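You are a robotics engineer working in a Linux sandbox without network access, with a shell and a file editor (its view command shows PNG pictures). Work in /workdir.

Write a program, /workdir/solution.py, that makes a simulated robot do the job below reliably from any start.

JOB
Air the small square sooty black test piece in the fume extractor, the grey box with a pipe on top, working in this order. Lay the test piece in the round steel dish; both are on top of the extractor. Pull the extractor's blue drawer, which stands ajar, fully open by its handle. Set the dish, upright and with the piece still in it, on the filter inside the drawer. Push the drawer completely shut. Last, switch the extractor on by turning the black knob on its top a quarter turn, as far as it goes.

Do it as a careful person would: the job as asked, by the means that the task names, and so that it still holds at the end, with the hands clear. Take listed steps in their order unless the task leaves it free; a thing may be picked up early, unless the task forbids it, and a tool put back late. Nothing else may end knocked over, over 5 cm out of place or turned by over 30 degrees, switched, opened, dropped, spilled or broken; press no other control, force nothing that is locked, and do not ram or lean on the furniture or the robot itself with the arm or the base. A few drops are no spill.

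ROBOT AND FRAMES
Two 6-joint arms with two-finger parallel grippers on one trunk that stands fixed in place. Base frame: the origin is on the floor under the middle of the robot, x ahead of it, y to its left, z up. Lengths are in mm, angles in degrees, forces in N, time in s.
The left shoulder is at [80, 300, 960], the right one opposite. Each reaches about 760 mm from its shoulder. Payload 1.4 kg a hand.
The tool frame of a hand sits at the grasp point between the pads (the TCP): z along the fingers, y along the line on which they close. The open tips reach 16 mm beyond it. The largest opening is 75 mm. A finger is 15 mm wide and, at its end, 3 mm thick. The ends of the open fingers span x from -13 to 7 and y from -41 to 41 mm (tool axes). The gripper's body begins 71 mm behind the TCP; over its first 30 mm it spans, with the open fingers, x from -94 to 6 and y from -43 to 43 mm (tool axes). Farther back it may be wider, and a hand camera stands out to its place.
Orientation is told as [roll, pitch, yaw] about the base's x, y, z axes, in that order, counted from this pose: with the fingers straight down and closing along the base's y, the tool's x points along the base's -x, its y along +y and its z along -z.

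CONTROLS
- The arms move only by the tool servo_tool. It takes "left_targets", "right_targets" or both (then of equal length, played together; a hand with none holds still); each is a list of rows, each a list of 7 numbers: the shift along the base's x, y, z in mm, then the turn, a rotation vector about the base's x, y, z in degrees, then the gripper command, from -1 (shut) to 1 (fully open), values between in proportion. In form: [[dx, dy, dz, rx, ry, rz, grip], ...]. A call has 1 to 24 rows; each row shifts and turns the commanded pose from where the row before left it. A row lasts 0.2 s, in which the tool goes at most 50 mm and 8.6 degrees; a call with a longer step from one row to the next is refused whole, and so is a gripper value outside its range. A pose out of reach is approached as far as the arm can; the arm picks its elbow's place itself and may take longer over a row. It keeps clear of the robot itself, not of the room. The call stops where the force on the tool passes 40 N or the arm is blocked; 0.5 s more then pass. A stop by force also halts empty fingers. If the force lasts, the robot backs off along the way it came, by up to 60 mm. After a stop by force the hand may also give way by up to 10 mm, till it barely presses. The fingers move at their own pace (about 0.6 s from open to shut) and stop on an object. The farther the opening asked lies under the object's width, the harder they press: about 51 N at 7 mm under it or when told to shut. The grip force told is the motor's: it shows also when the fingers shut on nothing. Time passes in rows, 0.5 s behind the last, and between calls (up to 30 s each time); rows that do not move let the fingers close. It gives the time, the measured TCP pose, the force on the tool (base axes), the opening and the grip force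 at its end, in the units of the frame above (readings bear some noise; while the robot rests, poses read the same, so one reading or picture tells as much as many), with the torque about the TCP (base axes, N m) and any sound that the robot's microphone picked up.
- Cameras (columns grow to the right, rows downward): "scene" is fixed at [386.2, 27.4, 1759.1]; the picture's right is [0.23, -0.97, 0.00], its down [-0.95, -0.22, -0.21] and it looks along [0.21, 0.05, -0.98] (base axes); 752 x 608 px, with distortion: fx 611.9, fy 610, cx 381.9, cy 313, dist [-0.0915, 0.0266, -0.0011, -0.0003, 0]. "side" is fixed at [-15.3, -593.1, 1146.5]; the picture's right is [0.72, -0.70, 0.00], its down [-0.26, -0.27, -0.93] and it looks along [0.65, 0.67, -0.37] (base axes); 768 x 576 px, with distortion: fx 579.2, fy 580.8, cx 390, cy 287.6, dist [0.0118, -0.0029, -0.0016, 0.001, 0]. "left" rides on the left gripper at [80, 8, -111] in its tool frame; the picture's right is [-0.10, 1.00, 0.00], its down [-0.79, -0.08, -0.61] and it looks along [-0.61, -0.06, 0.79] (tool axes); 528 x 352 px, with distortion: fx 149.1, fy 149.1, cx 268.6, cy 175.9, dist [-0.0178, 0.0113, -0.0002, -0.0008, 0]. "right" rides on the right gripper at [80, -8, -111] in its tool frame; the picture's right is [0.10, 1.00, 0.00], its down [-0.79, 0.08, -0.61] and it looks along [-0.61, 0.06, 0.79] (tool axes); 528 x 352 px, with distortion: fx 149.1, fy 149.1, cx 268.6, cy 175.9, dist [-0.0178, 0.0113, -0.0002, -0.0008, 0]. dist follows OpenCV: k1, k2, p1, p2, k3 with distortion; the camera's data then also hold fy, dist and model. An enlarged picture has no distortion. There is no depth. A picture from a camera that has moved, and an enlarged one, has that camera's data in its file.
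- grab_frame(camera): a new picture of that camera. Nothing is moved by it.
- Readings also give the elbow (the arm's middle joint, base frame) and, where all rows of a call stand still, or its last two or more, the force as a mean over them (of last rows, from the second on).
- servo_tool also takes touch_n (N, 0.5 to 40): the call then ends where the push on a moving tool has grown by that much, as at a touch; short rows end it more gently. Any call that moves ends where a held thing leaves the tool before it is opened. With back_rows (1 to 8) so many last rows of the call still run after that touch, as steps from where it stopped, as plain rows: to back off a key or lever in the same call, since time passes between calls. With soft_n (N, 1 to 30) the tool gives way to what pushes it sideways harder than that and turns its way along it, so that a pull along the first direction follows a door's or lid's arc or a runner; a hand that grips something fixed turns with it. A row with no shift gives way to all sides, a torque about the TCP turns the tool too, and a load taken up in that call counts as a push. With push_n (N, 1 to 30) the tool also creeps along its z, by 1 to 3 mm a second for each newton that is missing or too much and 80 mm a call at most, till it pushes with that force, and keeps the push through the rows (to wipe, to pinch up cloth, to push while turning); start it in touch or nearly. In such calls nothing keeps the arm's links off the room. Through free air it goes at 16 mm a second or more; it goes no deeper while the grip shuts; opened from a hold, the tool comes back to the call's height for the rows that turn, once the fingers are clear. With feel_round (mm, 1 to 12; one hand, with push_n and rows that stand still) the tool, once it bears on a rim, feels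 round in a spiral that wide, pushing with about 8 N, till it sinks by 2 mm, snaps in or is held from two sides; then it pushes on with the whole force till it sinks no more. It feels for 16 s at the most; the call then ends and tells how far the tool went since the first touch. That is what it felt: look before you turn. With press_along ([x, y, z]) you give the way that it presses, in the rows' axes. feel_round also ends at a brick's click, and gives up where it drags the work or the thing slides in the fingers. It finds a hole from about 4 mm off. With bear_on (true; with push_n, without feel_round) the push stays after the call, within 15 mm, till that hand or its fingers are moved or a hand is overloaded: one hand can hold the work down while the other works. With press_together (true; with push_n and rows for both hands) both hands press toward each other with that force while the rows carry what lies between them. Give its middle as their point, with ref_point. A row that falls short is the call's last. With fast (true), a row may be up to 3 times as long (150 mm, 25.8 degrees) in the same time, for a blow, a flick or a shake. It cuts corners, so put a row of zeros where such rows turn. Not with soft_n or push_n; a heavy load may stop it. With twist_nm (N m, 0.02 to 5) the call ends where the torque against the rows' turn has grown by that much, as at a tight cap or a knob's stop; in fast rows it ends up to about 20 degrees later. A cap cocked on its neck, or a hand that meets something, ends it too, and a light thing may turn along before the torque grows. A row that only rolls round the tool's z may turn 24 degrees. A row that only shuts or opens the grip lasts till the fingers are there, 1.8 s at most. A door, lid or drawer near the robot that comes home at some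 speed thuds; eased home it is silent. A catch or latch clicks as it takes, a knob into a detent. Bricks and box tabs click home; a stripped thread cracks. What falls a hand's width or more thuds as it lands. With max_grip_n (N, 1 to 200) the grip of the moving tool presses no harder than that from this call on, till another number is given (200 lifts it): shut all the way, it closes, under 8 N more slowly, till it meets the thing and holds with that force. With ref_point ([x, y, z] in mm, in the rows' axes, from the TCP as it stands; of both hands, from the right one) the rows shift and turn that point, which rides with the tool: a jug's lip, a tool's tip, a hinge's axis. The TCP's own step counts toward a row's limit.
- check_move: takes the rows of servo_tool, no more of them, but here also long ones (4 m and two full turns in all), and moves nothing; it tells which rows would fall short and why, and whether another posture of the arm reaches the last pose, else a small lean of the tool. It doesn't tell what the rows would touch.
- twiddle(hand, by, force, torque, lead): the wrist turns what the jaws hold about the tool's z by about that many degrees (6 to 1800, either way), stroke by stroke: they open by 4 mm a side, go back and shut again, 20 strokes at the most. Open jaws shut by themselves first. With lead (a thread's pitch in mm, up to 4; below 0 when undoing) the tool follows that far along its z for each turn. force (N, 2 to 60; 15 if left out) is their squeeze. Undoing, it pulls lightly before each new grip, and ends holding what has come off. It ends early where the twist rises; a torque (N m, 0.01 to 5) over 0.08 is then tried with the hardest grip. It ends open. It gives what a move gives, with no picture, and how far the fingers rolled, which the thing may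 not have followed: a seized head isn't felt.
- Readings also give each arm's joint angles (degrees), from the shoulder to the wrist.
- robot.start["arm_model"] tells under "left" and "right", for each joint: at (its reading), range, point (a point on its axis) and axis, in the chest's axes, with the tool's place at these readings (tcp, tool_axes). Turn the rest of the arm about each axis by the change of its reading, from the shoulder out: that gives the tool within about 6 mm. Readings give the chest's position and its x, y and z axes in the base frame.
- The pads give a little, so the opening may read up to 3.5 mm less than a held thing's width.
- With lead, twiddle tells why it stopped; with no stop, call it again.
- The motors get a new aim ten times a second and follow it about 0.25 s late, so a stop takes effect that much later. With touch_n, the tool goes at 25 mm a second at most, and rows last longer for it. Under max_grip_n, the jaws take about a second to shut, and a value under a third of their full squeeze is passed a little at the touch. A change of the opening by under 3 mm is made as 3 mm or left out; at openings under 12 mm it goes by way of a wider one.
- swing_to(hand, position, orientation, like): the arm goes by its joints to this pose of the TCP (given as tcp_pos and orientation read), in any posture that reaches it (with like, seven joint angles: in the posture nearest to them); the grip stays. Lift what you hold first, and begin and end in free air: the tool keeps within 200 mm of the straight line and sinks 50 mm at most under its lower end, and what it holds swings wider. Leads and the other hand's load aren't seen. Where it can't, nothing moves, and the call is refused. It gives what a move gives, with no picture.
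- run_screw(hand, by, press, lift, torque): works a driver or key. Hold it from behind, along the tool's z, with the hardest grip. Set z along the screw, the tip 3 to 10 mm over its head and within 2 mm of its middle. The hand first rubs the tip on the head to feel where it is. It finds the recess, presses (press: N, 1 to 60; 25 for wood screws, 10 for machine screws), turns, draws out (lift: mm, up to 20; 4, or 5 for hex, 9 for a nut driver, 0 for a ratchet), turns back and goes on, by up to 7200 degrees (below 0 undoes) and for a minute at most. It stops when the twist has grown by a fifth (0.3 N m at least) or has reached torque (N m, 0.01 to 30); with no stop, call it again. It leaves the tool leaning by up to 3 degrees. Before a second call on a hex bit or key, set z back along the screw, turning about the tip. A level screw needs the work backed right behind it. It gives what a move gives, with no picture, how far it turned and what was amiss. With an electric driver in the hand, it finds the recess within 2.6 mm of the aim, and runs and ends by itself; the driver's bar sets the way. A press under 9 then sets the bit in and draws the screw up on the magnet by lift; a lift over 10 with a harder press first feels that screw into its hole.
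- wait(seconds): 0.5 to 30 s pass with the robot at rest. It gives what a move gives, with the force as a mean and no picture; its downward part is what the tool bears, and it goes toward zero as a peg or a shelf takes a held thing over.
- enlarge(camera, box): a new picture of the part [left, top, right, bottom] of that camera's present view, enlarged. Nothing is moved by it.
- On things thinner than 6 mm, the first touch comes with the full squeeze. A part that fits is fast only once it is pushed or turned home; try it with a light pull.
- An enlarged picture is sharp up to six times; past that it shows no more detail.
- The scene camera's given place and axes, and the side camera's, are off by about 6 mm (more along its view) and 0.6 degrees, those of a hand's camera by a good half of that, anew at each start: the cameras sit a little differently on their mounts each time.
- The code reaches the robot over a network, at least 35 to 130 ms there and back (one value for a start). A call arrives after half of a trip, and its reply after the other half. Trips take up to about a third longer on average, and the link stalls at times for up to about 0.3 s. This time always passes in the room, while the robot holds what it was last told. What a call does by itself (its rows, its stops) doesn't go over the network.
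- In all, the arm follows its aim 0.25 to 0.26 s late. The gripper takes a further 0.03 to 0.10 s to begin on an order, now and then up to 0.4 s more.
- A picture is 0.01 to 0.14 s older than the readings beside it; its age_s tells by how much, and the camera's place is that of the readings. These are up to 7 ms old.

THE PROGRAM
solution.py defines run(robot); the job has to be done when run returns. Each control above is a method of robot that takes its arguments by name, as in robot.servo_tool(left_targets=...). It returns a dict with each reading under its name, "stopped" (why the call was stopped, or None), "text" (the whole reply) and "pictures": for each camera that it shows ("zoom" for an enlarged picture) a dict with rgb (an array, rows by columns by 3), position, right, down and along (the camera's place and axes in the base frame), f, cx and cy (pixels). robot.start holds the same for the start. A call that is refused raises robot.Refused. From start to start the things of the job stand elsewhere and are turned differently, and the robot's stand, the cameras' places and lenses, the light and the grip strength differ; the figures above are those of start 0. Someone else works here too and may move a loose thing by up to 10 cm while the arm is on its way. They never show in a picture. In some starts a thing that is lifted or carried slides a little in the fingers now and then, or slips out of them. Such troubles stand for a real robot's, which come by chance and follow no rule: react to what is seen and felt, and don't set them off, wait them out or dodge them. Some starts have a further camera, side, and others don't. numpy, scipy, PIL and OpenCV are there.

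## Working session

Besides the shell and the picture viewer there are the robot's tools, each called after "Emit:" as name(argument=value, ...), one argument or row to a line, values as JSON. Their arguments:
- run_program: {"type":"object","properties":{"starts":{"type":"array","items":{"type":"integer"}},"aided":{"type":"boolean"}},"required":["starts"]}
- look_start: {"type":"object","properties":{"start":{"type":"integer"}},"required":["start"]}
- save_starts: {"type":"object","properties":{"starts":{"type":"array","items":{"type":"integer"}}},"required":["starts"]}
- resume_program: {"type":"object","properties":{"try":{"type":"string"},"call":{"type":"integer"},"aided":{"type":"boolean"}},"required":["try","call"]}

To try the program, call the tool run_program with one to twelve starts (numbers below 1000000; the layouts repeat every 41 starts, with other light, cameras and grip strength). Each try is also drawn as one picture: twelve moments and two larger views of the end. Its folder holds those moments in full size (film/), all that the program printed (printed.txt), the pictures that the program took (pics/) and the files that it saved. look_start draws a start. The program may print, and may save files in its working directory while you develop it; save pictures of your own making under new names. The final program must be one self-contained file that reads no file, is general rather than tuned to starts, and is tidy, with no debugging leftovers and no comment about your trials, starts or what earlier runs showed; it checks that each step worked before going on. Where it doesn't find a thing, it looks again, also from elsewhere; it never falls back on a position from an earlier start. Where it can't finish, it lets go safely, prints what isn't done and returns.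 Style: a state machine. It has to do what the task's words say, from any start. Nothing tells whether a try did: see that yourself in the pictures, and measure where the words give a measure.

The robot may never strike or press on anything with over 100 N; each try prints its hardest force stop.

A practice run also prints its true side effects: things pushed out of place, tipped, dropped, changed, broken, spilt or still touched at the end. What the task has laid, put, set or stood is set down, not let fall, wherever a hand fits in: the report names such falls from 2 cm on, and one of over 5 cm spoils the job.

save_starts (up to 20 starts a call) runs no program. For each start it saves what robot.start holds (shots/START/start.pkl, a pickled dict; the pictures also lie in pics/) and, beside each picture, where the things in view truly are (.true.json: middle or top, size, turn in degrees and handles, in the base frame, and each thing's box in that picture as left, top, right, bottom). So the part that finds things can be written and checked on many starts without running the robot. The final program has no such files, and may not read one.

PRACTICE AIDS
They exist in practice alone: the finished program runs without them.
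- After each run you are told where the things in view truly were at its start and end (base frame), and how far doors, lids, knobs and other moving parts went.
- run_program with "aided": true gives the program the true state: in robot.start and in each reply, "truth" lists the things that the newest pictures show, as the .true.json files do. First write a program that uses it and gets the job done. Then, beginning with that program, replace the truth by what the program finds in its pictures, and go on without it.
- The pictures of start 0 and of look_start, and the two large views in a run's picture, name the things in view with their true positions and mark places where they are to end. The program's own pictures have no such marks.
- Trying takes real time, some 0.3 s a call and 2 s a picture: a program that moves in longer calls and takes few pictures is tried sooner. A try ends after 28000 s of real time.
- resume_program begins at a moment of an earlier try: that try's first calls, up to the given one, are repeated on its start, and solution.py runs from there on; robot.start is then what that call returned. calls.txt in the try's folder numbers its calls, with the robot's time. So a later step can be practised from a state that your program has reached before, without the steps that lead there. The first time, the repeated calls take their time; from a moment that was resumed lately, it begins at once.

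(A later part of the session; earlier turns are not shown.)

```bash
cd /workdir && cat src/b_kin.py src/d_arm.py
```

```text
# -------------------------------------------------------------------------------- kinematics

FINGERS_DOWN = np.diag([-1.0, 1.0, -1.0])
ARM_BASE = {"left": np.array([60.0, 300.0, 960.0]), "right": np.array([60.0, -300.0, 960.0])}
SHOULDER_OUT, UPPER_ARM, FOREARM, FOREARM_BEND, WRIST_LINK = 20.0, 264.0, 252.2, 13.75, 74.0
WRIST_IN_TOOL = np.array([-44.0, 0.0, -166.2])
JOINT_LOW = np.array([-140.0, -80.0, 30.0, -84.0, -80.0, -113.0])
JOINT_HIGH = np.array([140.0, 113.0, 168.0, 84.0, 80.0, 113.0])
GIVE = np.array([0.0, 0.04, 0.04, 0.45, 1.4, 0.0])
STIFFNESS = np.array([80.0, 80.0, 80.0, 10.0, 10.0, 10.0])
STICTION = np.array([0.2, 0.75, 0.55, 0.4, 0.3, 0.35])
WIDEST = 75.0
FINGER_BACK = ((39.4, 12.3), (44.2, -13.7), (60.0, -51.6), (61.0, -62.0))
FINGER_SLANT = ((-9.0, 36.2, 5.0), (-44.7, 38.7, -33.0))
SLIDE_EDGE = -60.0
TIP_CORNERS = np.array([(7.0, 0.0, 16.0), (0.0, 0.0, 16.0)])


def joints_of(reply, side):
    """The six joint angles, signed alike for both arms."""
    j = reply[side + "_joint angles"]
    sign = 1 if side == "left" else -1
    return np.array([-sign * j[0], j[1], j[3], j[4], sign * (j[5] - 90), sign * j[6]])


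def tool_of(reply, side):
    return pose(reply[side + "_tcp_pos"], rot("zyx", *reply[side + "_orientation"][::-1]) @ FINGERS_DOWN)


def skeleton(side, q):
    """Shoulder, elbow and the two wrist joints in the base frame."""
    heading = np.radians(q[0])
    slopes = np.radians([90, q[1], q[1] + q[2] - FOREARM_BEND, q[1] + q[2] + q[3]])
    links = np.c_[np.sin(slopes) * np.cos(heading), np.sin(slopes) * np.sin(heading), np.cos(slopes)]
    return ARM_BASE[side] + np.cumsum(links * np.c_[[SHOULDER_OUT, UPPER_ARM, FOREARM, WRIST_LINK]], axis=0)


def forward(side, q):
    rotation = rot("zyxz", q[0], q[1] + q[2] + q[3] - 180, q[4], q[5]) @ FINGERS_DOWN
    return pose(skeleton(side, q)[3] - rotation @ WRIST_IN_TOOL, rotation)


def fold(out, up, pitch):
    """Shoulder, elbow and wrist angles that bring the forearm's end there, or None beyond the arm's length."""
    cosine = (out ** 2 + up ** 2 - UPPER_ARM ** 2 - FOREARM ** 2) / (2 * UPPER_ARM * FOREARM)
    if abs(cosine) > 1:
        return None
    bend = np.arccos(cosine)
    lean = np.degrees(np.arctan2(out, up) - np.arctan2(FOREARM * np.sin(bend), UPPER_ARM + FOREARM * cosine))
    elbow = np.degrees(bend) + FOREARM_BEND
    return np.array([lean, elbow, pitch + 180 - lean - elbow])


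def extension(q):
    """How far out and up from the shoulder the forearm ends."""
    slopes = np.radians([q[1], q[1] + q[2] - FOREARM_BEND])
    return np.array([np.sin(slopes), np.cos(slopes)]) @ (UPPER_ARM, FOREARM)


def backward(side, tool):
    """Joint angles for a tool pose in the base frame, or None beyond the arm's length."""
    wrist = apply(tool, WRIST_IN_TOOL) - ARM_BASE[side]
    heading = np.degrees(np.arctan2(wrist[1], wrist[0]))
    m = rot("z", -heading) @ tool[:3, :3] @ FINGERS_DOWN
    pitch, sway, roll = np.arctan2(m[0, 2], m[2, 2]), -np.arcsin(np.clip(m[1, 2], -1, 1)), np.arctan2(m[1, 0], m[1, 1])
    middle = fold(np.hypot(wrist[0], wrist[1]) - SHOULDER_OUT + WRIST_LINK * np.sin(pitch),
                  wrist[2] + WRIST_LINK * np.cos(pitch), np.degrees(pitch))
    return None if middle is None else np.r_[heading, middle, np.degrees([sway, roll])]


def blend(a, b, share):
    """A posture between two others; what stands upright in the hand at both stays upright."""
    ups = [rot("yxz", q[1:4].sum() - 180, q[4], q[5])[2] for q in (a, b)]
    heading, roll = (a + share * (b - a))[[0, 5]]
    up = rot("z", roll) @ unit(ups[0] + share * (ups[1] - ups[0]))
    middle = fold(*(extension(a) + share * (extension(b) - extension(a))), -np.degrees(np.arcsin(up[0])))
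    return np.r_[heading, middle, np.degrees(np.arctan2(up[1], up[2])), roll]


def raised(q, height, retreat=0.0):
    """The posture with the hand that much higher, and drawn in at least as far as the arm's length demands."""
    out, up = extension(q)
    longest = max(np.hypot(out, up), 0.98 * (UPPER_ARM + FOREARM))
    up = np.clip(up + height, -0.8 * longest, 0.8 * longest)
    out = min(max(out - retreat, min(out, 220.0)), np.sqrt(longest ** 2 - up ** 2))
    return np.r_[q[0], fold(out, up, q[1:4].sum() - 180), q[4:]]


def droop(q):
    """How far the arm's weight bends it beyond what the joints read."""
    upper, fore, hand = np.sin(np.radians([q[1], q[1] + q[2] - FOREARM_BEND, q[1:4].sum()]))
    hanging, sway = -np.cos(np.radians(q[1:4].sum())), np.radians(q[4])
    wrist = (1.07 + 0.52 * np.cos(sway)) * hand
    elbow = 5.1 * fore + wrist
    return np.array([0, 8.5 * upper + elbow, elbow, wrist, -0.52 * hanging * np.sin(sway), 0]) * GIVE


def joint_room(q):
    """How far the nearest joint is from the end of its useful range."""
    return -np.inf if q is None else min((q - JOINT_LOW).min(), (JOINT_HIGH - q).min())


def hand_boxes(tool, opening):
    boxes = [Box((-96, -44, -88), (8, 44, -54), tool), Box((-92, -29, -195), (-15, 29, -88), tool)]
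    for sign in (-1, 1):
        for low, high, back, thick in ((-3, 16, -18, 6), (-25, -3, -38, 14), (-40, -25, -54, 19), (-66, -40, -96, 22)):
            boxes.append(Box((back, sign * opening / 2, low), (7, sign * (opening / 2 + thick), high), tool))
    return boxes


def arm_drums(side, q, base):
    points = apply(base, skeleton(side, q))
    drums = []
    for a, b, radius in zip(points, points[1:], (48, 48, 58)):
        frame = pose(a, Rotation.align_vectors([b - a], [Z])[0].as_matrix())
        drums.append(Drum(radius, -40, np.linalg.norm(b - a) + 40, frame))
    return drums


@lru_cache(maxsize=None)
def hand_points(side, opening):
    """Points on the hand's surface, camera included, in the tool's frame."""
    gap = opening / 2
    points = [(x, sign * (gap + y), z) for sign in (-1, 1)
              for z in (15.5, 8, 0, -8, -16, -24, -32, -42, -52, -63)
              for y in (0, np.interp(z, (-52, -14, 16), (23, 6.7, 2.5)))
              for x in np.linspace(6.5, np.interp(z, (-52, -33, 16), (-90, -45, -4)), 4)]
    points += itertools.product((-94, -69, -44, -19, 6), (-43, -21, 0, 21, 43), (-62, -85))
    points += [(-44 + 30 * x, 30 * y, z) for x, y in ((1, 0), (-1.6, 0), (0, 1), (0, -1)) for z in (-110, -145, -185)]
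    camera = pose((87.5, 9 if side == "left" else -9, -120.5), rot("y", -37.6))
    points += list(apply(camera, list(itertools.product((-11.5, 11.5), repeat=3))))
    points += [(x, 0, -116) for x in (0, 20, 40, 60)]
    return np.array(points)


# -------------------------------------------------------------------------------------- arms

class Setback(Exception):
    """A step has not worked."""


class Arm:
    """One arm. It learns from its own camera where the hand truly is, and makes up for sticking joints.

    A posture holds the joints' true angles; the readings differ from it by offsets and droop.
    """

    def __init__(self, robot, side, base):
        self.robot, self.side, self.told_base = robot, side, base
        self.reply = robot.start
        self.aim = tool_of(robot.start, side)
        self.play = np.zeros(6)
        self.gap = WIDEST
        self.load = {}
        self.mount = inv(self.aim) @ camera_of(robot.start["pictures"][side])
        self.mount_known = False
        self.errors = np.zeros(12)
        self.doubt = np.diag(np.square([0.7, 0.9, 1.2, 2.2, 2.2, 2.2, 11, 11, 7, 0.3, 0.3, 0.8]))
        self.base = base
        self.home = self.reading

    @property
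    def reading(self):
        return joints_of(self.reply, self.side)

    @property
    def posture(self):
        return self.posture_at(self.reading)

    @property
    def tool(self):
        return self.tool_at(self.posture)

    @property
    def opening(self):
        return self.reply[self.side + "_opening"]

    @property
    def force(self):
        return np.linalg.norm(self.reply[self.side + "_ft_force"])

    @property
    def shoulder(self):
        return apply(self.base, ARM_BASE[self.side])

    def posture_at(self, reading):
        return reading + self.errors[:6] + droop(reading)

    def reading_at(self, posture):
        return posture - self.errors[:6] - droop(posture - self.errors[:6])

    def tool_at(self, posture):
        return self.base @ forward(self.side, posture)

    def room(self, posture):
        return -np.inf if posture is None else joint_room(self.reading_at(posture))

    def solve(self, tool, room=0.0):
        """The posture for a tool pose, or None if it leaves the joints less room than that."""
        posture = backward(self.side, inv(self.base) @ tool)
        return posture if self.room(posture) >= room else None

    def toward(self, tool):
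        """The posture for a tool pose that is drawn toward the shoulder as far as need be."""
        inward = unit((self.shoulder - tool[:3, 3]) * (1, 1, 0))
        for distance in range(0, 60, 2):
            posture = self.solve(pose(distance * inward) @ tool, -2.0)
            if posture is not None:
                return posture
        raise Setback(f"a pose is out of the {self.side} arm's reach")

    def raised(self, posture, height, retreat):
        """A posture higher up. An empty hand may lean for it, so that the joints stay in their ranges."""
        higher = raised(posture, height, retreat)
        return higher if self.load else self.posture_at(np.clip(self.reading_at(higher), JOINT_LOW, JOINT_HIGH))

    def bearing(self, point):
        return np.degrees(np.arctan2(*(point - self.shoulder)[1::-1]))

    def sensitivity(self):
        """How the tool's pose, in its own axes, changes with each unknown error."""
        moved = [self.base @ nudge(step[6:]) @ forward(self.side, self.posture + step[:6]) for step in 0.01 * np.eye(12)]
        return 100 * np.array([difference(np.eye(4), inv(self.tool) @ tool) for tool in moved]).T

    def spread(self):
        slopes = self.sensitivity()
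        return np.hypot(np.sqrt(np.diag(slopes @ self.doubt @ slopes.T)), [3, 3, 3, 0.7, 0.7, 0.7])

    def learn(self, seen_tool, information):
        """One step of a Kalman filter over the joints' offsets and the base's place."""
        slopes = self.sensitivity()
        self.doubt[:6, :6] += np.diag(np.square([0.15, 0.12, 0.15, 0.25, 0.25, 0.2]))
        noise = 3 * np.linalg.inv(information + 1e-4 * np.eye(6)) + np.diag(np.square([0.4] * 3 + [0.12] * 3))
        gain = self.doubt @ slopes.T @ np.linalg.inv(slopes @ self.doubt @ slopes.T + noise)
        self.errors += gain @ difference(np.eye(4), inv(self.tool) @ seen_tool)
        self.doubt -= gain @ slopes @ self.doubt
        self.base = self.told_base @ nudge(self.errors[6:])

    def lead(self):
        """How far each joint's command lies from its reading."""
        commanded = backward(self.side, self.aim)
        return np.zeros(6) if commanded is None else commanded - self.reading

    def sag(self, posture):
        """How far each joint's command has to lead for the arm to bear its load."""
        def energy(q):
            return sum(WEIGHT_OF[name] * (forward(self.side, q) @ held)[2, 3] for name, held in self.load.items()) / 1000

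        torques = np.degrees([energy(posture + step) - energy(posture) for step in np.eye(6)])
        return np.degrees(torques / STIFFNESS)

    def send(self, aims, **options):
        """Run the commanded pose through these poses. Tells whether the call ran to its end."""
        before, lead, poses = self.reading, self.lead(), [self.aim, *aims]
        rows = [[*map(float, difference(a, b)), 2 * self.gap / WIDEST - 1] for a, b in zip(poses, poses[1:])]
        self.reply = self.robot.servo_tool(**{self.side + "_targets": rows}, **options)
        self.aim = poses[-1]
        there = tool_of(self.reply, self.side)
        if "now the measured one" in (self.reply["stopped"] or ""):
            self.aim = there
        elif self.reply["stopped"]:
            along = [pose(a[:3, 3] + share * row[:3], (nudge(share * row[:6]) @ a)[:3, :3])
                     for a, row in zip(poses, np.array(rows)) for share in np.linspace(0, 1, 21)]
            self.aim = min(along, key=lambda aim: np.linalg.norm(difference(aim, there)))
        if "as far as the arm can" in self.reply["text"]:
            self.play = np.clip(self.reading - before, -STICTION, STICTION)
            self.aim = forward(self.side, self.reading + self.play + self.sag(self.reading))
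        else:
            self.play = np.clip(self.play + self.lead() - lead, -1.3 * STICTION, 1.3 * STICTION)
        return not self.reply["stopped"]

    def follow(self, postures, pace, strain=1.5, **options):
        """Go through the postures at pace mm a row, keeping at most strain degrees of what else now loads the joints."""
        postures = [self.posture, *postures]
        path = np.array([self.reading] + [self.reading_at(blend(a, b, share)) for a, b in zip(postures, postures[1:])
                                          for share in np.linspace(0, 1, 17)[1:]])
        load, play = self.lead() - self.play, self.play
        sags = np.linspace(self.sag(postures[0]), self.sag(postures[-1]), len(path))
        kept = np.clip(load - sags[0], -strain, strain)
        commands = [path[0] + self.lead()]
        for count, (a, b) in enumerate(zip(path, path[1:]), 1):
            play = np.clip(play + 2.5 * (b - a), np.minimum(play, -STICTION), np.maximum(play, STICTION))
            eased = load + min(count / 8, 1) * (sags[count] + kept - load)
            commands.append(np.clip(b + eased + play, JOINT_LOW - 3, JOINT_HIGH + 3))
        poses = [forward(self.side, command) for command in commands]
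        steps = np.array([difference(a, b) for a, b in zip(poses, poses[1:])])
        rows = np.max([np.linalg.norm(steps[:, :3], axis=1) / pace,
                       np.linalg.norm(steps[:, 3:], axis=1) / np.clip(0.3 * pace, 1.0, 5.0),
                       np.abs(np.diff(path[:, :4], axis=0)).max(1) / np.clip(0.2 * pace, 1.0, 3.5)], axis=0)
        clock = np.r_[0, np.cumsum(rows + 1e-6)]
        stops = np.linspace(0, clock[-1], int(clock[-1] / 23) + 2)
        for begin, end in zip(stops, stops[1:]):
            times = begin + (end - begin) * np.sin(np.linspace(0, np.pi / 2, int(end - begin) + 3)[1:]) ** 2
            aims = np.array([np.interp(times, clock, joint) for joint in np.transpose(commands)]).T
            if not self.send([forward(self.side, aim) for aim in aims], **options):
                return False
        return True

    def move(self, postures, pace, strain=1.5):
        if not self.follow(postures, pace, strain):
            raise Setback(f"the {self.side} arm was stopped: {self.reply['stopped']}")

    def reach(self, tool, pace=10.0, within=None, strain=1.5):
        """Go to a nearby tool pose and, if asked, correct until the hand rests within so many mm of it or is held up."""
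        posture = self.toward(tool)
        self.move([posture], pace, strain)
        for _ in range(5 if within else 0):
            before = self.tool
            shift, turn = np.linalg.norm(difference(before, self.tool_at(posture)).reshape(2, 3), axis=1)
            if shift < within and turn < 0.7 * within:
                break
            self.move([posture], pace, strain + 2)
            if shift > 8 and np.linalg.norm(difference(before, self.tool)[:3]) < 0.25 * shift:
                break

    def press(self, shift, pace, strain):
        """Ask for a small shift on top of the present pressure. Gives how far the hand has followed it."""
        before = self.tool
        self.follow([self.toward(pose(shift) @ before)], pace, strain)
        return unit(shift) @ difference(before, self.tool)[:3]

    def settle(self):
        """Hold still until the arm has stopped swaying."""
        for _ in range(4):
            before = self.reading
            self.send([self.aim])
            if np.abs(self.reading - before).max() < 0.8:
                break

    def grip(self, gap, force=200.0):
        self.gap = gap
        self.send([self.aim] * 6, max_grip_n=force)

    def hand_bodies(self, tool):
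        return hand_boxes(tool, self.opening) + [body for name, held in self.load.items() for body in solids(name, tool @ held)]

    def bodies(self):
        camera = Box((0, -22, -138), (104, 22, -104), self.tool)
        return [*self.hand_bodies(self.tool), camera, *arm_drums(self.side, self.posture, self.base)]
```

```bash
cd /workdir && cat src/f_plan.py
```

```text
# ---------------------------------------------------------------------------------- planning
# A planner yields (rating, choice) pairs. A grip holds the tool's pose and the way to leave it,
# both in the frame of its thing.

Grip = namedtuple("Grip", "arm tool gap away shift", defaults=[None])
SURFACES = ("extractor", "filter", "dish floor")
HANDLE_GAP, WALL_GAP, RIDGE_GAP, PUSH_GAP, PIECE_RELEASE_GAP = 36.0, 28.0, 26.0, 40.0, 62.0
WALL_FLARE = 16.0
EASY_REACH = 630.0
OPEN_AIR = 120.0
NEAR = 36.0
PIECE_POINTS = np.array(list(itertools.product((-25, 0, 25), (-25, 0, 25), (0, 8))), float)
DISH_POINTS = np.vstack([ring(height * Z, radius, DARK, count)[:, POINT] for height, radius, count in (
    (0, 0, 1), (0, 30, 8), (0, DISH_WALL_FOOT, 20), (DISH_HEIGHT / 2, 69, 20), (DISH_HEIGHT, DISH_RADIUS, 20))])
POINTS_OF = {"piece": PIECE_POINTS, "dish": DISH_POINTS}


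def load_points(arm):
    """Points on the thing that the fingers hold, in the tool's frame."""
    return next((apply(held, POINTS_OF[name]) for name, held in arm.load.items()), None)


def clearance(arm, posture, opening, obstacles, touching=(), ignoring=(), load=None):
    """The least distance of the arm, and of the points of its load, from the obstacles.

    The fingertips and the load may come near those named in touching.
    """
    local = hand_points(arm.side, round(opening))
    tips = local[:, 2] > -20
    if load is not None:
        local, tips = np.vstack([local, load]), np.r_[tips, np.ones(len(load), bool)]
    _, elbow, wrist, hand = apply(arm.base, skeleton(arm.side, posture))
    motor = hand + 40 * arm.base[:3, :3] @ rot("zy", posture[0], posture[1:4].sum() - 180) @ X
    links = np.vstack([np.linspace(elbow, wrist, 6), hand, motor])
    points = np.vstack([apply(arm.tool_at(posture), local), links])
    radii, tips = np.r_[np.zeros(len(local)), np.full(len(links), 42.0)], np.r_[tips, np.zeros(len(links), bool)]
    least = np.inf
    for name, bodies in obstacles.items():
        chosen = ~tips if name in touching else slice(None)
        for body in bodies if name not in ignoring else ():
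            least = min(least, (body.distance(points[chosen]) - radii[chosen]).min())
    return least


def between(arm, a, b):
    """Closely spaced postures from b back to just before a."""
    count = int(np.linalg.norm(difference(arm.tool_at(a), arm.tool_at(b))[:3]) / 14 + np.abs(b - a).max() / 8) + 3
    return (blend(a, b, share) for share in np.linspace(0, 1, count)[:0:-1])


def route(arm, goal, obstacles, margin):
    """A way to a posture that keeps the margin, or as much of it as there is. None if there is none."""
    start, load = arm.posture, load_points(arm)
    least_room = min(0, arm.room(start), arm.room(goal)) - 3

    def free_at(posture):
        return clearance(arm, posture, arm.opening, obstacles, load=load) if arm.room(posture) >= least_room else -np.inf

    way = hop(arm, start, goal, free_at, margin)
    if way is None:
        up, down = (way_up(arm, end, free_at, margin) for end in (start, goal))
        across = up and down and hop(arm, up[-1], down[-1], free_at, margin)
        way = across and up[1:] + across + down[-2::-1]
    return way


def hop(arm, start, goal, free_at, margin):
    """The lowest way to a posture that goes straight up, across and down. None if there is none."""
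    ends = [(arm.tool_at(end), free_at(end)) for end in (start, goal)]

    def allowed(posture):
        tool = arm.tool_at(posture)
        return free_at(posture) >= min(margin, *(free - 2 + 0.15 * np.linalg.norm(difference(end, tool)) for end, free in ends))

    def clear(a, b):
        return all(map(allowed, between(arm, a, b)))

    if clear(start, goal):
        return [goal]
    heights = [end[2, 3] for end, _ in ends]
    for extra, retreat in sorted(itertools.product((0, 20, 40, 70, 110, 170, 240), (0, 70, 150)), key=sum):
        over = [arm.raised(end, max(heights) + extra - height, retreat) for end, height in zip((start, goal), heights)]
        if all(clear(a, b) for a, b in zip([start, *over], [*over, goal])):
            return [*over, goal]
    return None


def way_up(arm, start, free_at, margin):
    """A way that brings the hand aside and then up into the open, bettered by random changes. None if there is none."""
    chance, start_free = np.random.default_rng(0), free_at(start)
    sizes = np.array([15, 40, 8, 0, 0, 0] if arm.load else [15, 40, 8, 20, 15, 25])
    best, best_change, best_cost = None, np.zeros(6), np.inf
    for scale in np.r_[0, chance.uniform(0.1, 1.2, 400)]:
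        change = best_change + scale * sizes * chance.standard_normal(6) * chance.integers(2, size=6)
        aside = raised(start, *change[:2]) + np.insert(change[2:], 1, (0, 0))
        way = [start, aside, arm.raised(aside, max(OPEN_AIR - arm.tool_at(aside)[2, 3], 0), 0)]
        cost = 0.0
        for stage in chance.permutation([*between(arm, *way[1:]), *between(arm, *way[:2])]):
            cost += max(min(margin, start_free) - free_at(stage), 0) ** 2
            if cost >= best_cost:
                break
        else:
            best, best_change, best_cost = way, change, cost
        if best_cost < 10:
            break
    return best if best_cost < 100 else None


def standoff(arm, tool, away, obstacles, farthest):
    """The distance from a tool pose, on the way away from it, at which the arm has the most room."""
    return max(np.linspace(farthest, NEAR, 4), key=lambda distance: min(
        clearance(arm, arm.toward(pose(distance * away) @ tool), arm.opening, obstacles), 25))


def hand_pose(point, azimuth, tilt, bank=0.0, roll=0.0, at=(0, 0, 0)):
    """The tool pose that has its own point `at` on `point`, with the fingers tilted toward the azimuth."""
    rotation = rot("zxyz", azimuth, bank, -tilt, roll) @ FINGERS_DOWN
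    return pose(point - rotation @ at, rotation)


def lifted(tool, height):
    return pose(height * Z) @ tool


def backed(tool, distance):
    return tool @ pose(-distance * Z)


def tip_height(tool):
    return apply(tool, TIP_CORNERS)[:, 2].min()


def ease(arm, tool, gap, obstacles, least=3.0, **exceptions):
    """A rating of the room that a tool pose leaves round the arm and in its joints, or None if there is too little."""
    posture = arm.solve(tool)
    if posture is None:
        return None
    free = clearance(arm, posture, gap, obstacles, **exceptions)
    return min(free, 14.0) + 0.5 * min(arm.room(posture), 16.0) if free >= least else None


def piece_lays(scene, arm, in_hand):
    """Tool poses that rest the held piece on the dish's floor."""
    floor = apply(scene.places["dish"], DISH_FLOOR * Z)
    obstacles, load = scene.obstacles(arm, without=("piece",)), apply(in_hand, PIECE_POINTS)
    level = np.degrees(np.arctan2(-in_hand[0, 2], -in_hand[2, 2]))
    for swing, slant, ahead in itertools.product(range(-60, 61, 20), range(-24, 25, 8), (-12, 0, 12)):
        azimuth = arm.bearing(floor) + swing
        tool = hand_pose(floor + ahead * rot("z", azimuth) @ X, azimuth, level + slant, at=load.mean(0))
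        tool = lifted(tool, floor[2] - min(apply(tool, load)[:, 2].min(), tip_height(tool)))
        rating = ease(arm, tool, PIECE_RELEASE_GAP, obstacles, touching=SURFACES, load=load)
        if rating is not None:
            yield rating - 0.4 * abs(slant) - 0.25 * abs(ahead) - 0.02 * abs(swing), tool


def piece_tool(azimuth, tilt, short):
    """The tool pose astride the piece, short of its middle by that much, with the fingertips on what it lies on."""
    tool = hand_pose(-short * rot("z", azimuth) @ X, azimuth, tilt, at=(4, 0, 12))
    return lifted(tool, -tip_height(tool))


def piece_grips(scene, arm, then_lay=True):
    """Grips that are sure enough to carry the piece and, if asked, let it be laid in the dish."""
    place, obstacles = scene.places["piece"], scene.obstacles(arm, without=("piece",))
    for tilt in range(4, 69, 4):
        options = []
        for side, skew, short in itertools.product(range(0, 360, 90), (-14, -7, 0, 7, 14), (0, 5, 10)):
            tool = piece_tool(side + skew, tilt, short)
            rating = ease(arm, place @ tool, WIDEST, obstacles, 5.0, touching=SURFACES)
            if rating is not None:
                options.append((rating - 0.4 * abs(skew) - 0.5 * short - 0.08 * abs(tilt - 24), tool))
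        if options:
            rating, tool = max(options, key=lambda option: option[0])
            after = max((lay for lay, _ in piece_lays(scene, arm, inv(tool))), default=None) if then_lay else 0.0
            if after is not None:
                yield rating + 0.7 * after, Grip(arm, tool, WIDEST, Z)


def piece_shifts(scene, arm, azimuths, lengths):
    """Shifts of the piece over the top that keep it off the edge and other things, rated by how well it then lies."""
    middle, obstacles = scene.places["piece"][:3, 3], scene.obstacles(arm)
    others = [body for name in ("room", "knob", "dish") for body in obstacles[name]]

    def free(point):
        return min(TOP_HALF - np.abs(point[:2]).max(), *(body.distance(point + 5 * Z) - 15 for body in others))

    for azimuth, length in itertools.product(azimuths, lengths):
        shift = length * rot("z", azimuth) @ X
        before, after = (np.linalg.norm((point - arm.shoulder)[:2]) for point in (middle, middle + shift))
        if after < before and all(free(point) >= min(free(middle) - 1, 40) for point in np.linspace(middle, middle + shift, 8)):
            yield min(free(middle + shift), 70) - max(after - EASY_REACH, 0) - 0.1 * length, shift


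def sweeps(scene, arm, gap, tools, shifts):
    """Pairs tool poses at the piece with the shifts that the hand can make from there."""
    place, obstacles = scene.places["piece"], scene.obstacles(arm, without=("piece",))
    for (rating, tool), (worth, shift) in itertools.product(leading(tools, 4), leading(shifts, 40)) if tools else ():
        stages = (pose(share * shift + 4 * Z) @ place @ tool for share in (0.25, 0.5, 0.75, 1))
        if all(ease(arm, stage, gap, obstacles, 2.0, touching=SURFACES) is not None for stage in stages):
            yield rating + 0.2 * worth, Grip(arm, tool, gap, Z, shift)


def piece_drags(scene, arm):
    """Pinches of the piece's near end, each with a shift that makes it easier to take."""
    place, obstacles = scene.places["piece"], scene.obstacles(arm, without=("piece",))
    pinches = []
    for side, skew in itertools.product(range(0, 360, 90), range(-30, 31, 5)):
        corner = np.sqrt(2) * PIECE_HALF[0] * np.sin(np.radians(45 - abs(skew)))
        for tilt, bite in itertools.product((*range(10, 40, 10), *range(40, 81, 2)), (2, 5, 8, 12)):
            tool = piece_tool(side + skew, tilt, max(corner - bite, 0))
            rating = ease(arm, place @ tool, WIDEST, obstacles, 2.0, touching=SURFACES)
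            if rating is not None:
                pinches.append((0.8 * rating + bite - 0.1 * abs(skew) - 0.05 * tilt, tool))
    yield from sweeps(scene, arm, WIDEST, pinches, piece_shifts(scene, arm, range(0, 360, 10), range(20, 121, 10)))


def piece_pushes(scene, arm):
    """Poses with the lower fingertip of the rolled hand beside the piece, each with a push that makes it easier to take."""
    place, obstacles = scene.places["piece"], scene.obstacles(arm)
    tips = np.vstack([TIP_CORNERS + sign * (PUSH_GAP / 2 + 2.5) * Y for sign in (-1, 1)])
    for azimuth in yaw_of(place) + np.arange(0, 360, 90):
        shifts, pokes = list(piece_shifts(scene, arm, [azimuth], (30, 45, 60))), []
        for swing, roll, tilt, behind in itertools.product(range(-40, 41, 10), range(-90, 91, 15), range(30, 75, 4), (32, 36, 40)):
            point = place[:3, 3] - behind * rot("z", azimuth) @ X
            tool = hand_pose(point, arm.bearing(point) + swing, tilt, roll=roll)
            tool = tool @ pose(-tips[np.argmin(tips @ tool[2, :3])])
            rating = ease(arm, tool, PUSH_GAP, obstacles, touching=SURFACES) if shifts else None
            if rating is not None:
                pokes.append((rating - 0.4 * behind - 0.01 * abs(roll), inv(place) @ tool))
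        yield from sweeps(scene, arm, PUSH_GAP, pokes, shifts)


def dish_sets(scene, arm, in_hand, spots):
    """Tool poses that stand the held dish upright on one of the rated spots."""
    obstacles, load = scene.obstacles(arm, without=("piece", "dish")), apply(in_hand, DISH_POINTS)
    for (worth, spot), yaw in itertools.product(spots, range(0, 360, 15)):
        tool = pose(spot, rot("z", yaw)) @ inv(in_hand)
        rating = ease(arm, tool, WALL_GAP, obstacles, 8.0, touching=("filter" if spot[2] < -1 else "extractor",), load=load)
        if rating is not None:
            yield rating + worth - 0.01 * abs(arm.solve(tool)[5]), tool


def dish_grips(scene, arm, spots):
    """Pinches of the dish's wall with which it can be taken to one of the spots."""
    place, obstacles = scene.places["dish"], scene.obstacles(arm, without=("dish",))
    options = []
    for azimuth, side, tilt in itertools.product(range(0, 360, 15), (-1, 1), range(-10, 51, 10)):
        outward = side * rot("z", azimuth) @ Y
        tool = hand_pose(69.5 * outward + 33 * Z, azimuth, tilt, -side * WALL_FLARE, at=(-2, 0, 0))
        upward = Z + np.tan(np.radians(WALL_FLARE)) * outward
        tool = pose((DISH_FLOOR + 6 - tip_height(tool)) * upward) @ tool
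        rating = ease(arm, place @ tool, WALL_GAP, obstacles, touching=SURFACES)
        if rating is not None:
            options.append((rating - 0.12 * abs(tilt - 12), Grip(arm, tool, WALL_GAP, upward)))
    found = 0
    for rating, grip in leading(options):
        after = max((rating for rating, _ in dish_sets(scene, arm, inv(grip.tool), spots)), default=None)
        if after is not None:
            yield rating + after, grip
            found += 1
        if found == 25:
            break


def filter_spots(scene, _arm):
    return [(-0.3 * np.hypot(x, y), apply(scene.filter, (x, y, 0))) for x, y in ((0, 0), (-25, 0), (25, 0), (0, -18), (0, 18))]


def top_spots(scene, arm):
    """Free spots on the top for the dish, near the arm and out of its way to the piece."""
    obstacles, piece = scene.obstacles(arm), scene.places["piece"][:3, 3]
    others = [body for name in ("room", "knob", "piece") for body in obstacles[name]]
    nearest = min(scene.arms.values(), key=lambda each: np.linalg.norm(each.shoulder - piece))
    lane = Box((-240, -40, 0), (0, 40, 50), pose(piece, rot("z", nearest.bearing(piece))))
    spots = []
    for x, y in itertools.product(range(-135, 136, 15), repeat=2):
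        spot = np.array([x, y, 0.0])
        free = min(body.distance(spot + 5 * Z) for body in others) - DISH_RADIUS
        if free > 15 and np.linalg.norm(spot - scene.places.get("dish", pose(1000 * Z))[:3, 3]) > 30:
            too_far = max(np.linalg.norm((spot - arm.shoulder)[:2]) - EASY_REACH, 0)
            spots.append((0.1 * min(free, 40) + 0.3 * min(lane.distance(spot) - DISH_RADIUS, 50) - 0.15 * too_far, spot))
    return leading(spots, 4)


def lookouts(scene, arm, name):
    """Postures from which the hand's camera overlooks the region of a thing."""
    target = {"drawer": pose(-scene.drawer_out * Y) @ pose(FRONT_AT), "knob": pose(KNOB_AT)}.get(name, scene.places.get(name, pose()))[:3, 3]
    obstacles = scene.obstacles(arm)
    for swing, height in ((0, 130), (35, 200), (-35, 90)):
        options = []
        for short, extra, tilt in itertools.product(range(40, 281, 40), (0, 80, 160), (-20, 0, 20)):
            azimuth = arm.bearing(target) + swing
            tool = hand_pose(target + (height + extra) * Z - short * rot("z", azimuth) @ X, azimuth, tilt)
            if ease(arm, tool, WIDEST, obstacles, 40.0) is not None:
                options.append((-short - extra - abs(tilt), arm.solve(tool)))
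        if options:
            yield best_of(options)


def handle_grips(scene, arm):
    """Grips on the handle that the arm can keep over the drawer's whole run."""
    stages = [pose(-out * Y) for out in np.linspace(-8, DRAWER_TRAVEL + 8, 4)]
    obstacles = [scene.obstacles(arm, scene.in_drawer, drawer=stage) for stage in stages]
    surroundings = {name: obstacles[0][name] for name in ("room", "robot")}
    for azimuth, lean, tilt, aside in itertools.product((0, 180), range(25, 86, 10), range(-30, 51, 10), (-25, 0, 25)):
        tool = hand_pose(HANDLE_AT + aside * X, azimuth, tilt, lean if azimuth == 0 else -lean, at=(-6, 0, -2))
        postures = [arm.solve(stage @ tool, 3.0) for stage in stages]
        postures += [arm.solve(backed(stages[k] @ tool, NEAR)) for k in (0, -1)]
        if any(posture is None for posture in postures):
            continue
        free = min(clearance(arm, posture, HANDLE_GAP, around, ("drawer",), ("handle",))
                   for posture, around in zip(postures, obstacles + [obstacles[0], obstacles[-1]]))
        if free > 8:
            roomy = min(clearance(arm, posture, HANDLE_GAP, surroundings) for posture in postures)
            room, lever = min(map(arm.room, postures)), abs(arm.shoulder[0] - aside)
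            rating = min(free, 25) + min(roomy, 35) + min(room, 15) - 0.15 * abs(tilt - 10) - 0.1 * abs(aside) - 0.04 * lever
            yield rating, Grip(arm, tool, HANDLE_GAP, -tool[:3, 2])


def knob_tool(arm, azimuth):
    """The pose with the fingers on the knob's ridge at that azimuth, leaning no more than the arm's length demands."""
    middle = np.add(KNOB_AT, (KNOB_HEIGHT - 5) * Z)
    for lean in range(0, 26):
        rotation = rot("zyz", arm.bearing(middle), -lean, azimuth - arm.bearing(middle)) @ FINGERS_DOWN
        tool = pose(middle - rotation @ (-1.5, 0, 6), rotation)
        posture = backward(arm.side, inv(arm.base) @ tool)
        if posture is not None and posture[2] > JOINT_LOW[2] + 5:
            break
    return tool


def knob_grips(scene, arm):
    """Grips on the knob's ridge, rated by how far the wrist can turn it from there."""
    place, obstacles = scene.places["knob"], scene.obstacles(arm)
    left = max(scene.knob_angle - KNOB_ON, 0) + 15
    for flip, ahead in itertools.product((0, 180), range(0, 21, 4)):
        turned = -1
        for turn in np.linspace(ahead, max(left, ahead), 10):
            if ease(arm, knob_tool(arm, scene.knob_angle + flip - turn), RIDGE_GAP, obstacles, ignoring=("knob",)) is None:
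                break
            turned = turn
        if turned > ahead:
            tool = knob_tool(arm, scene.knob_angle + flip - ahead)
            yield turned - 0.5 * ahead - (180 - tilt_of(tool)), Grip(arm, inv(place) @ tool, RIDGE_GAP, Z)
```

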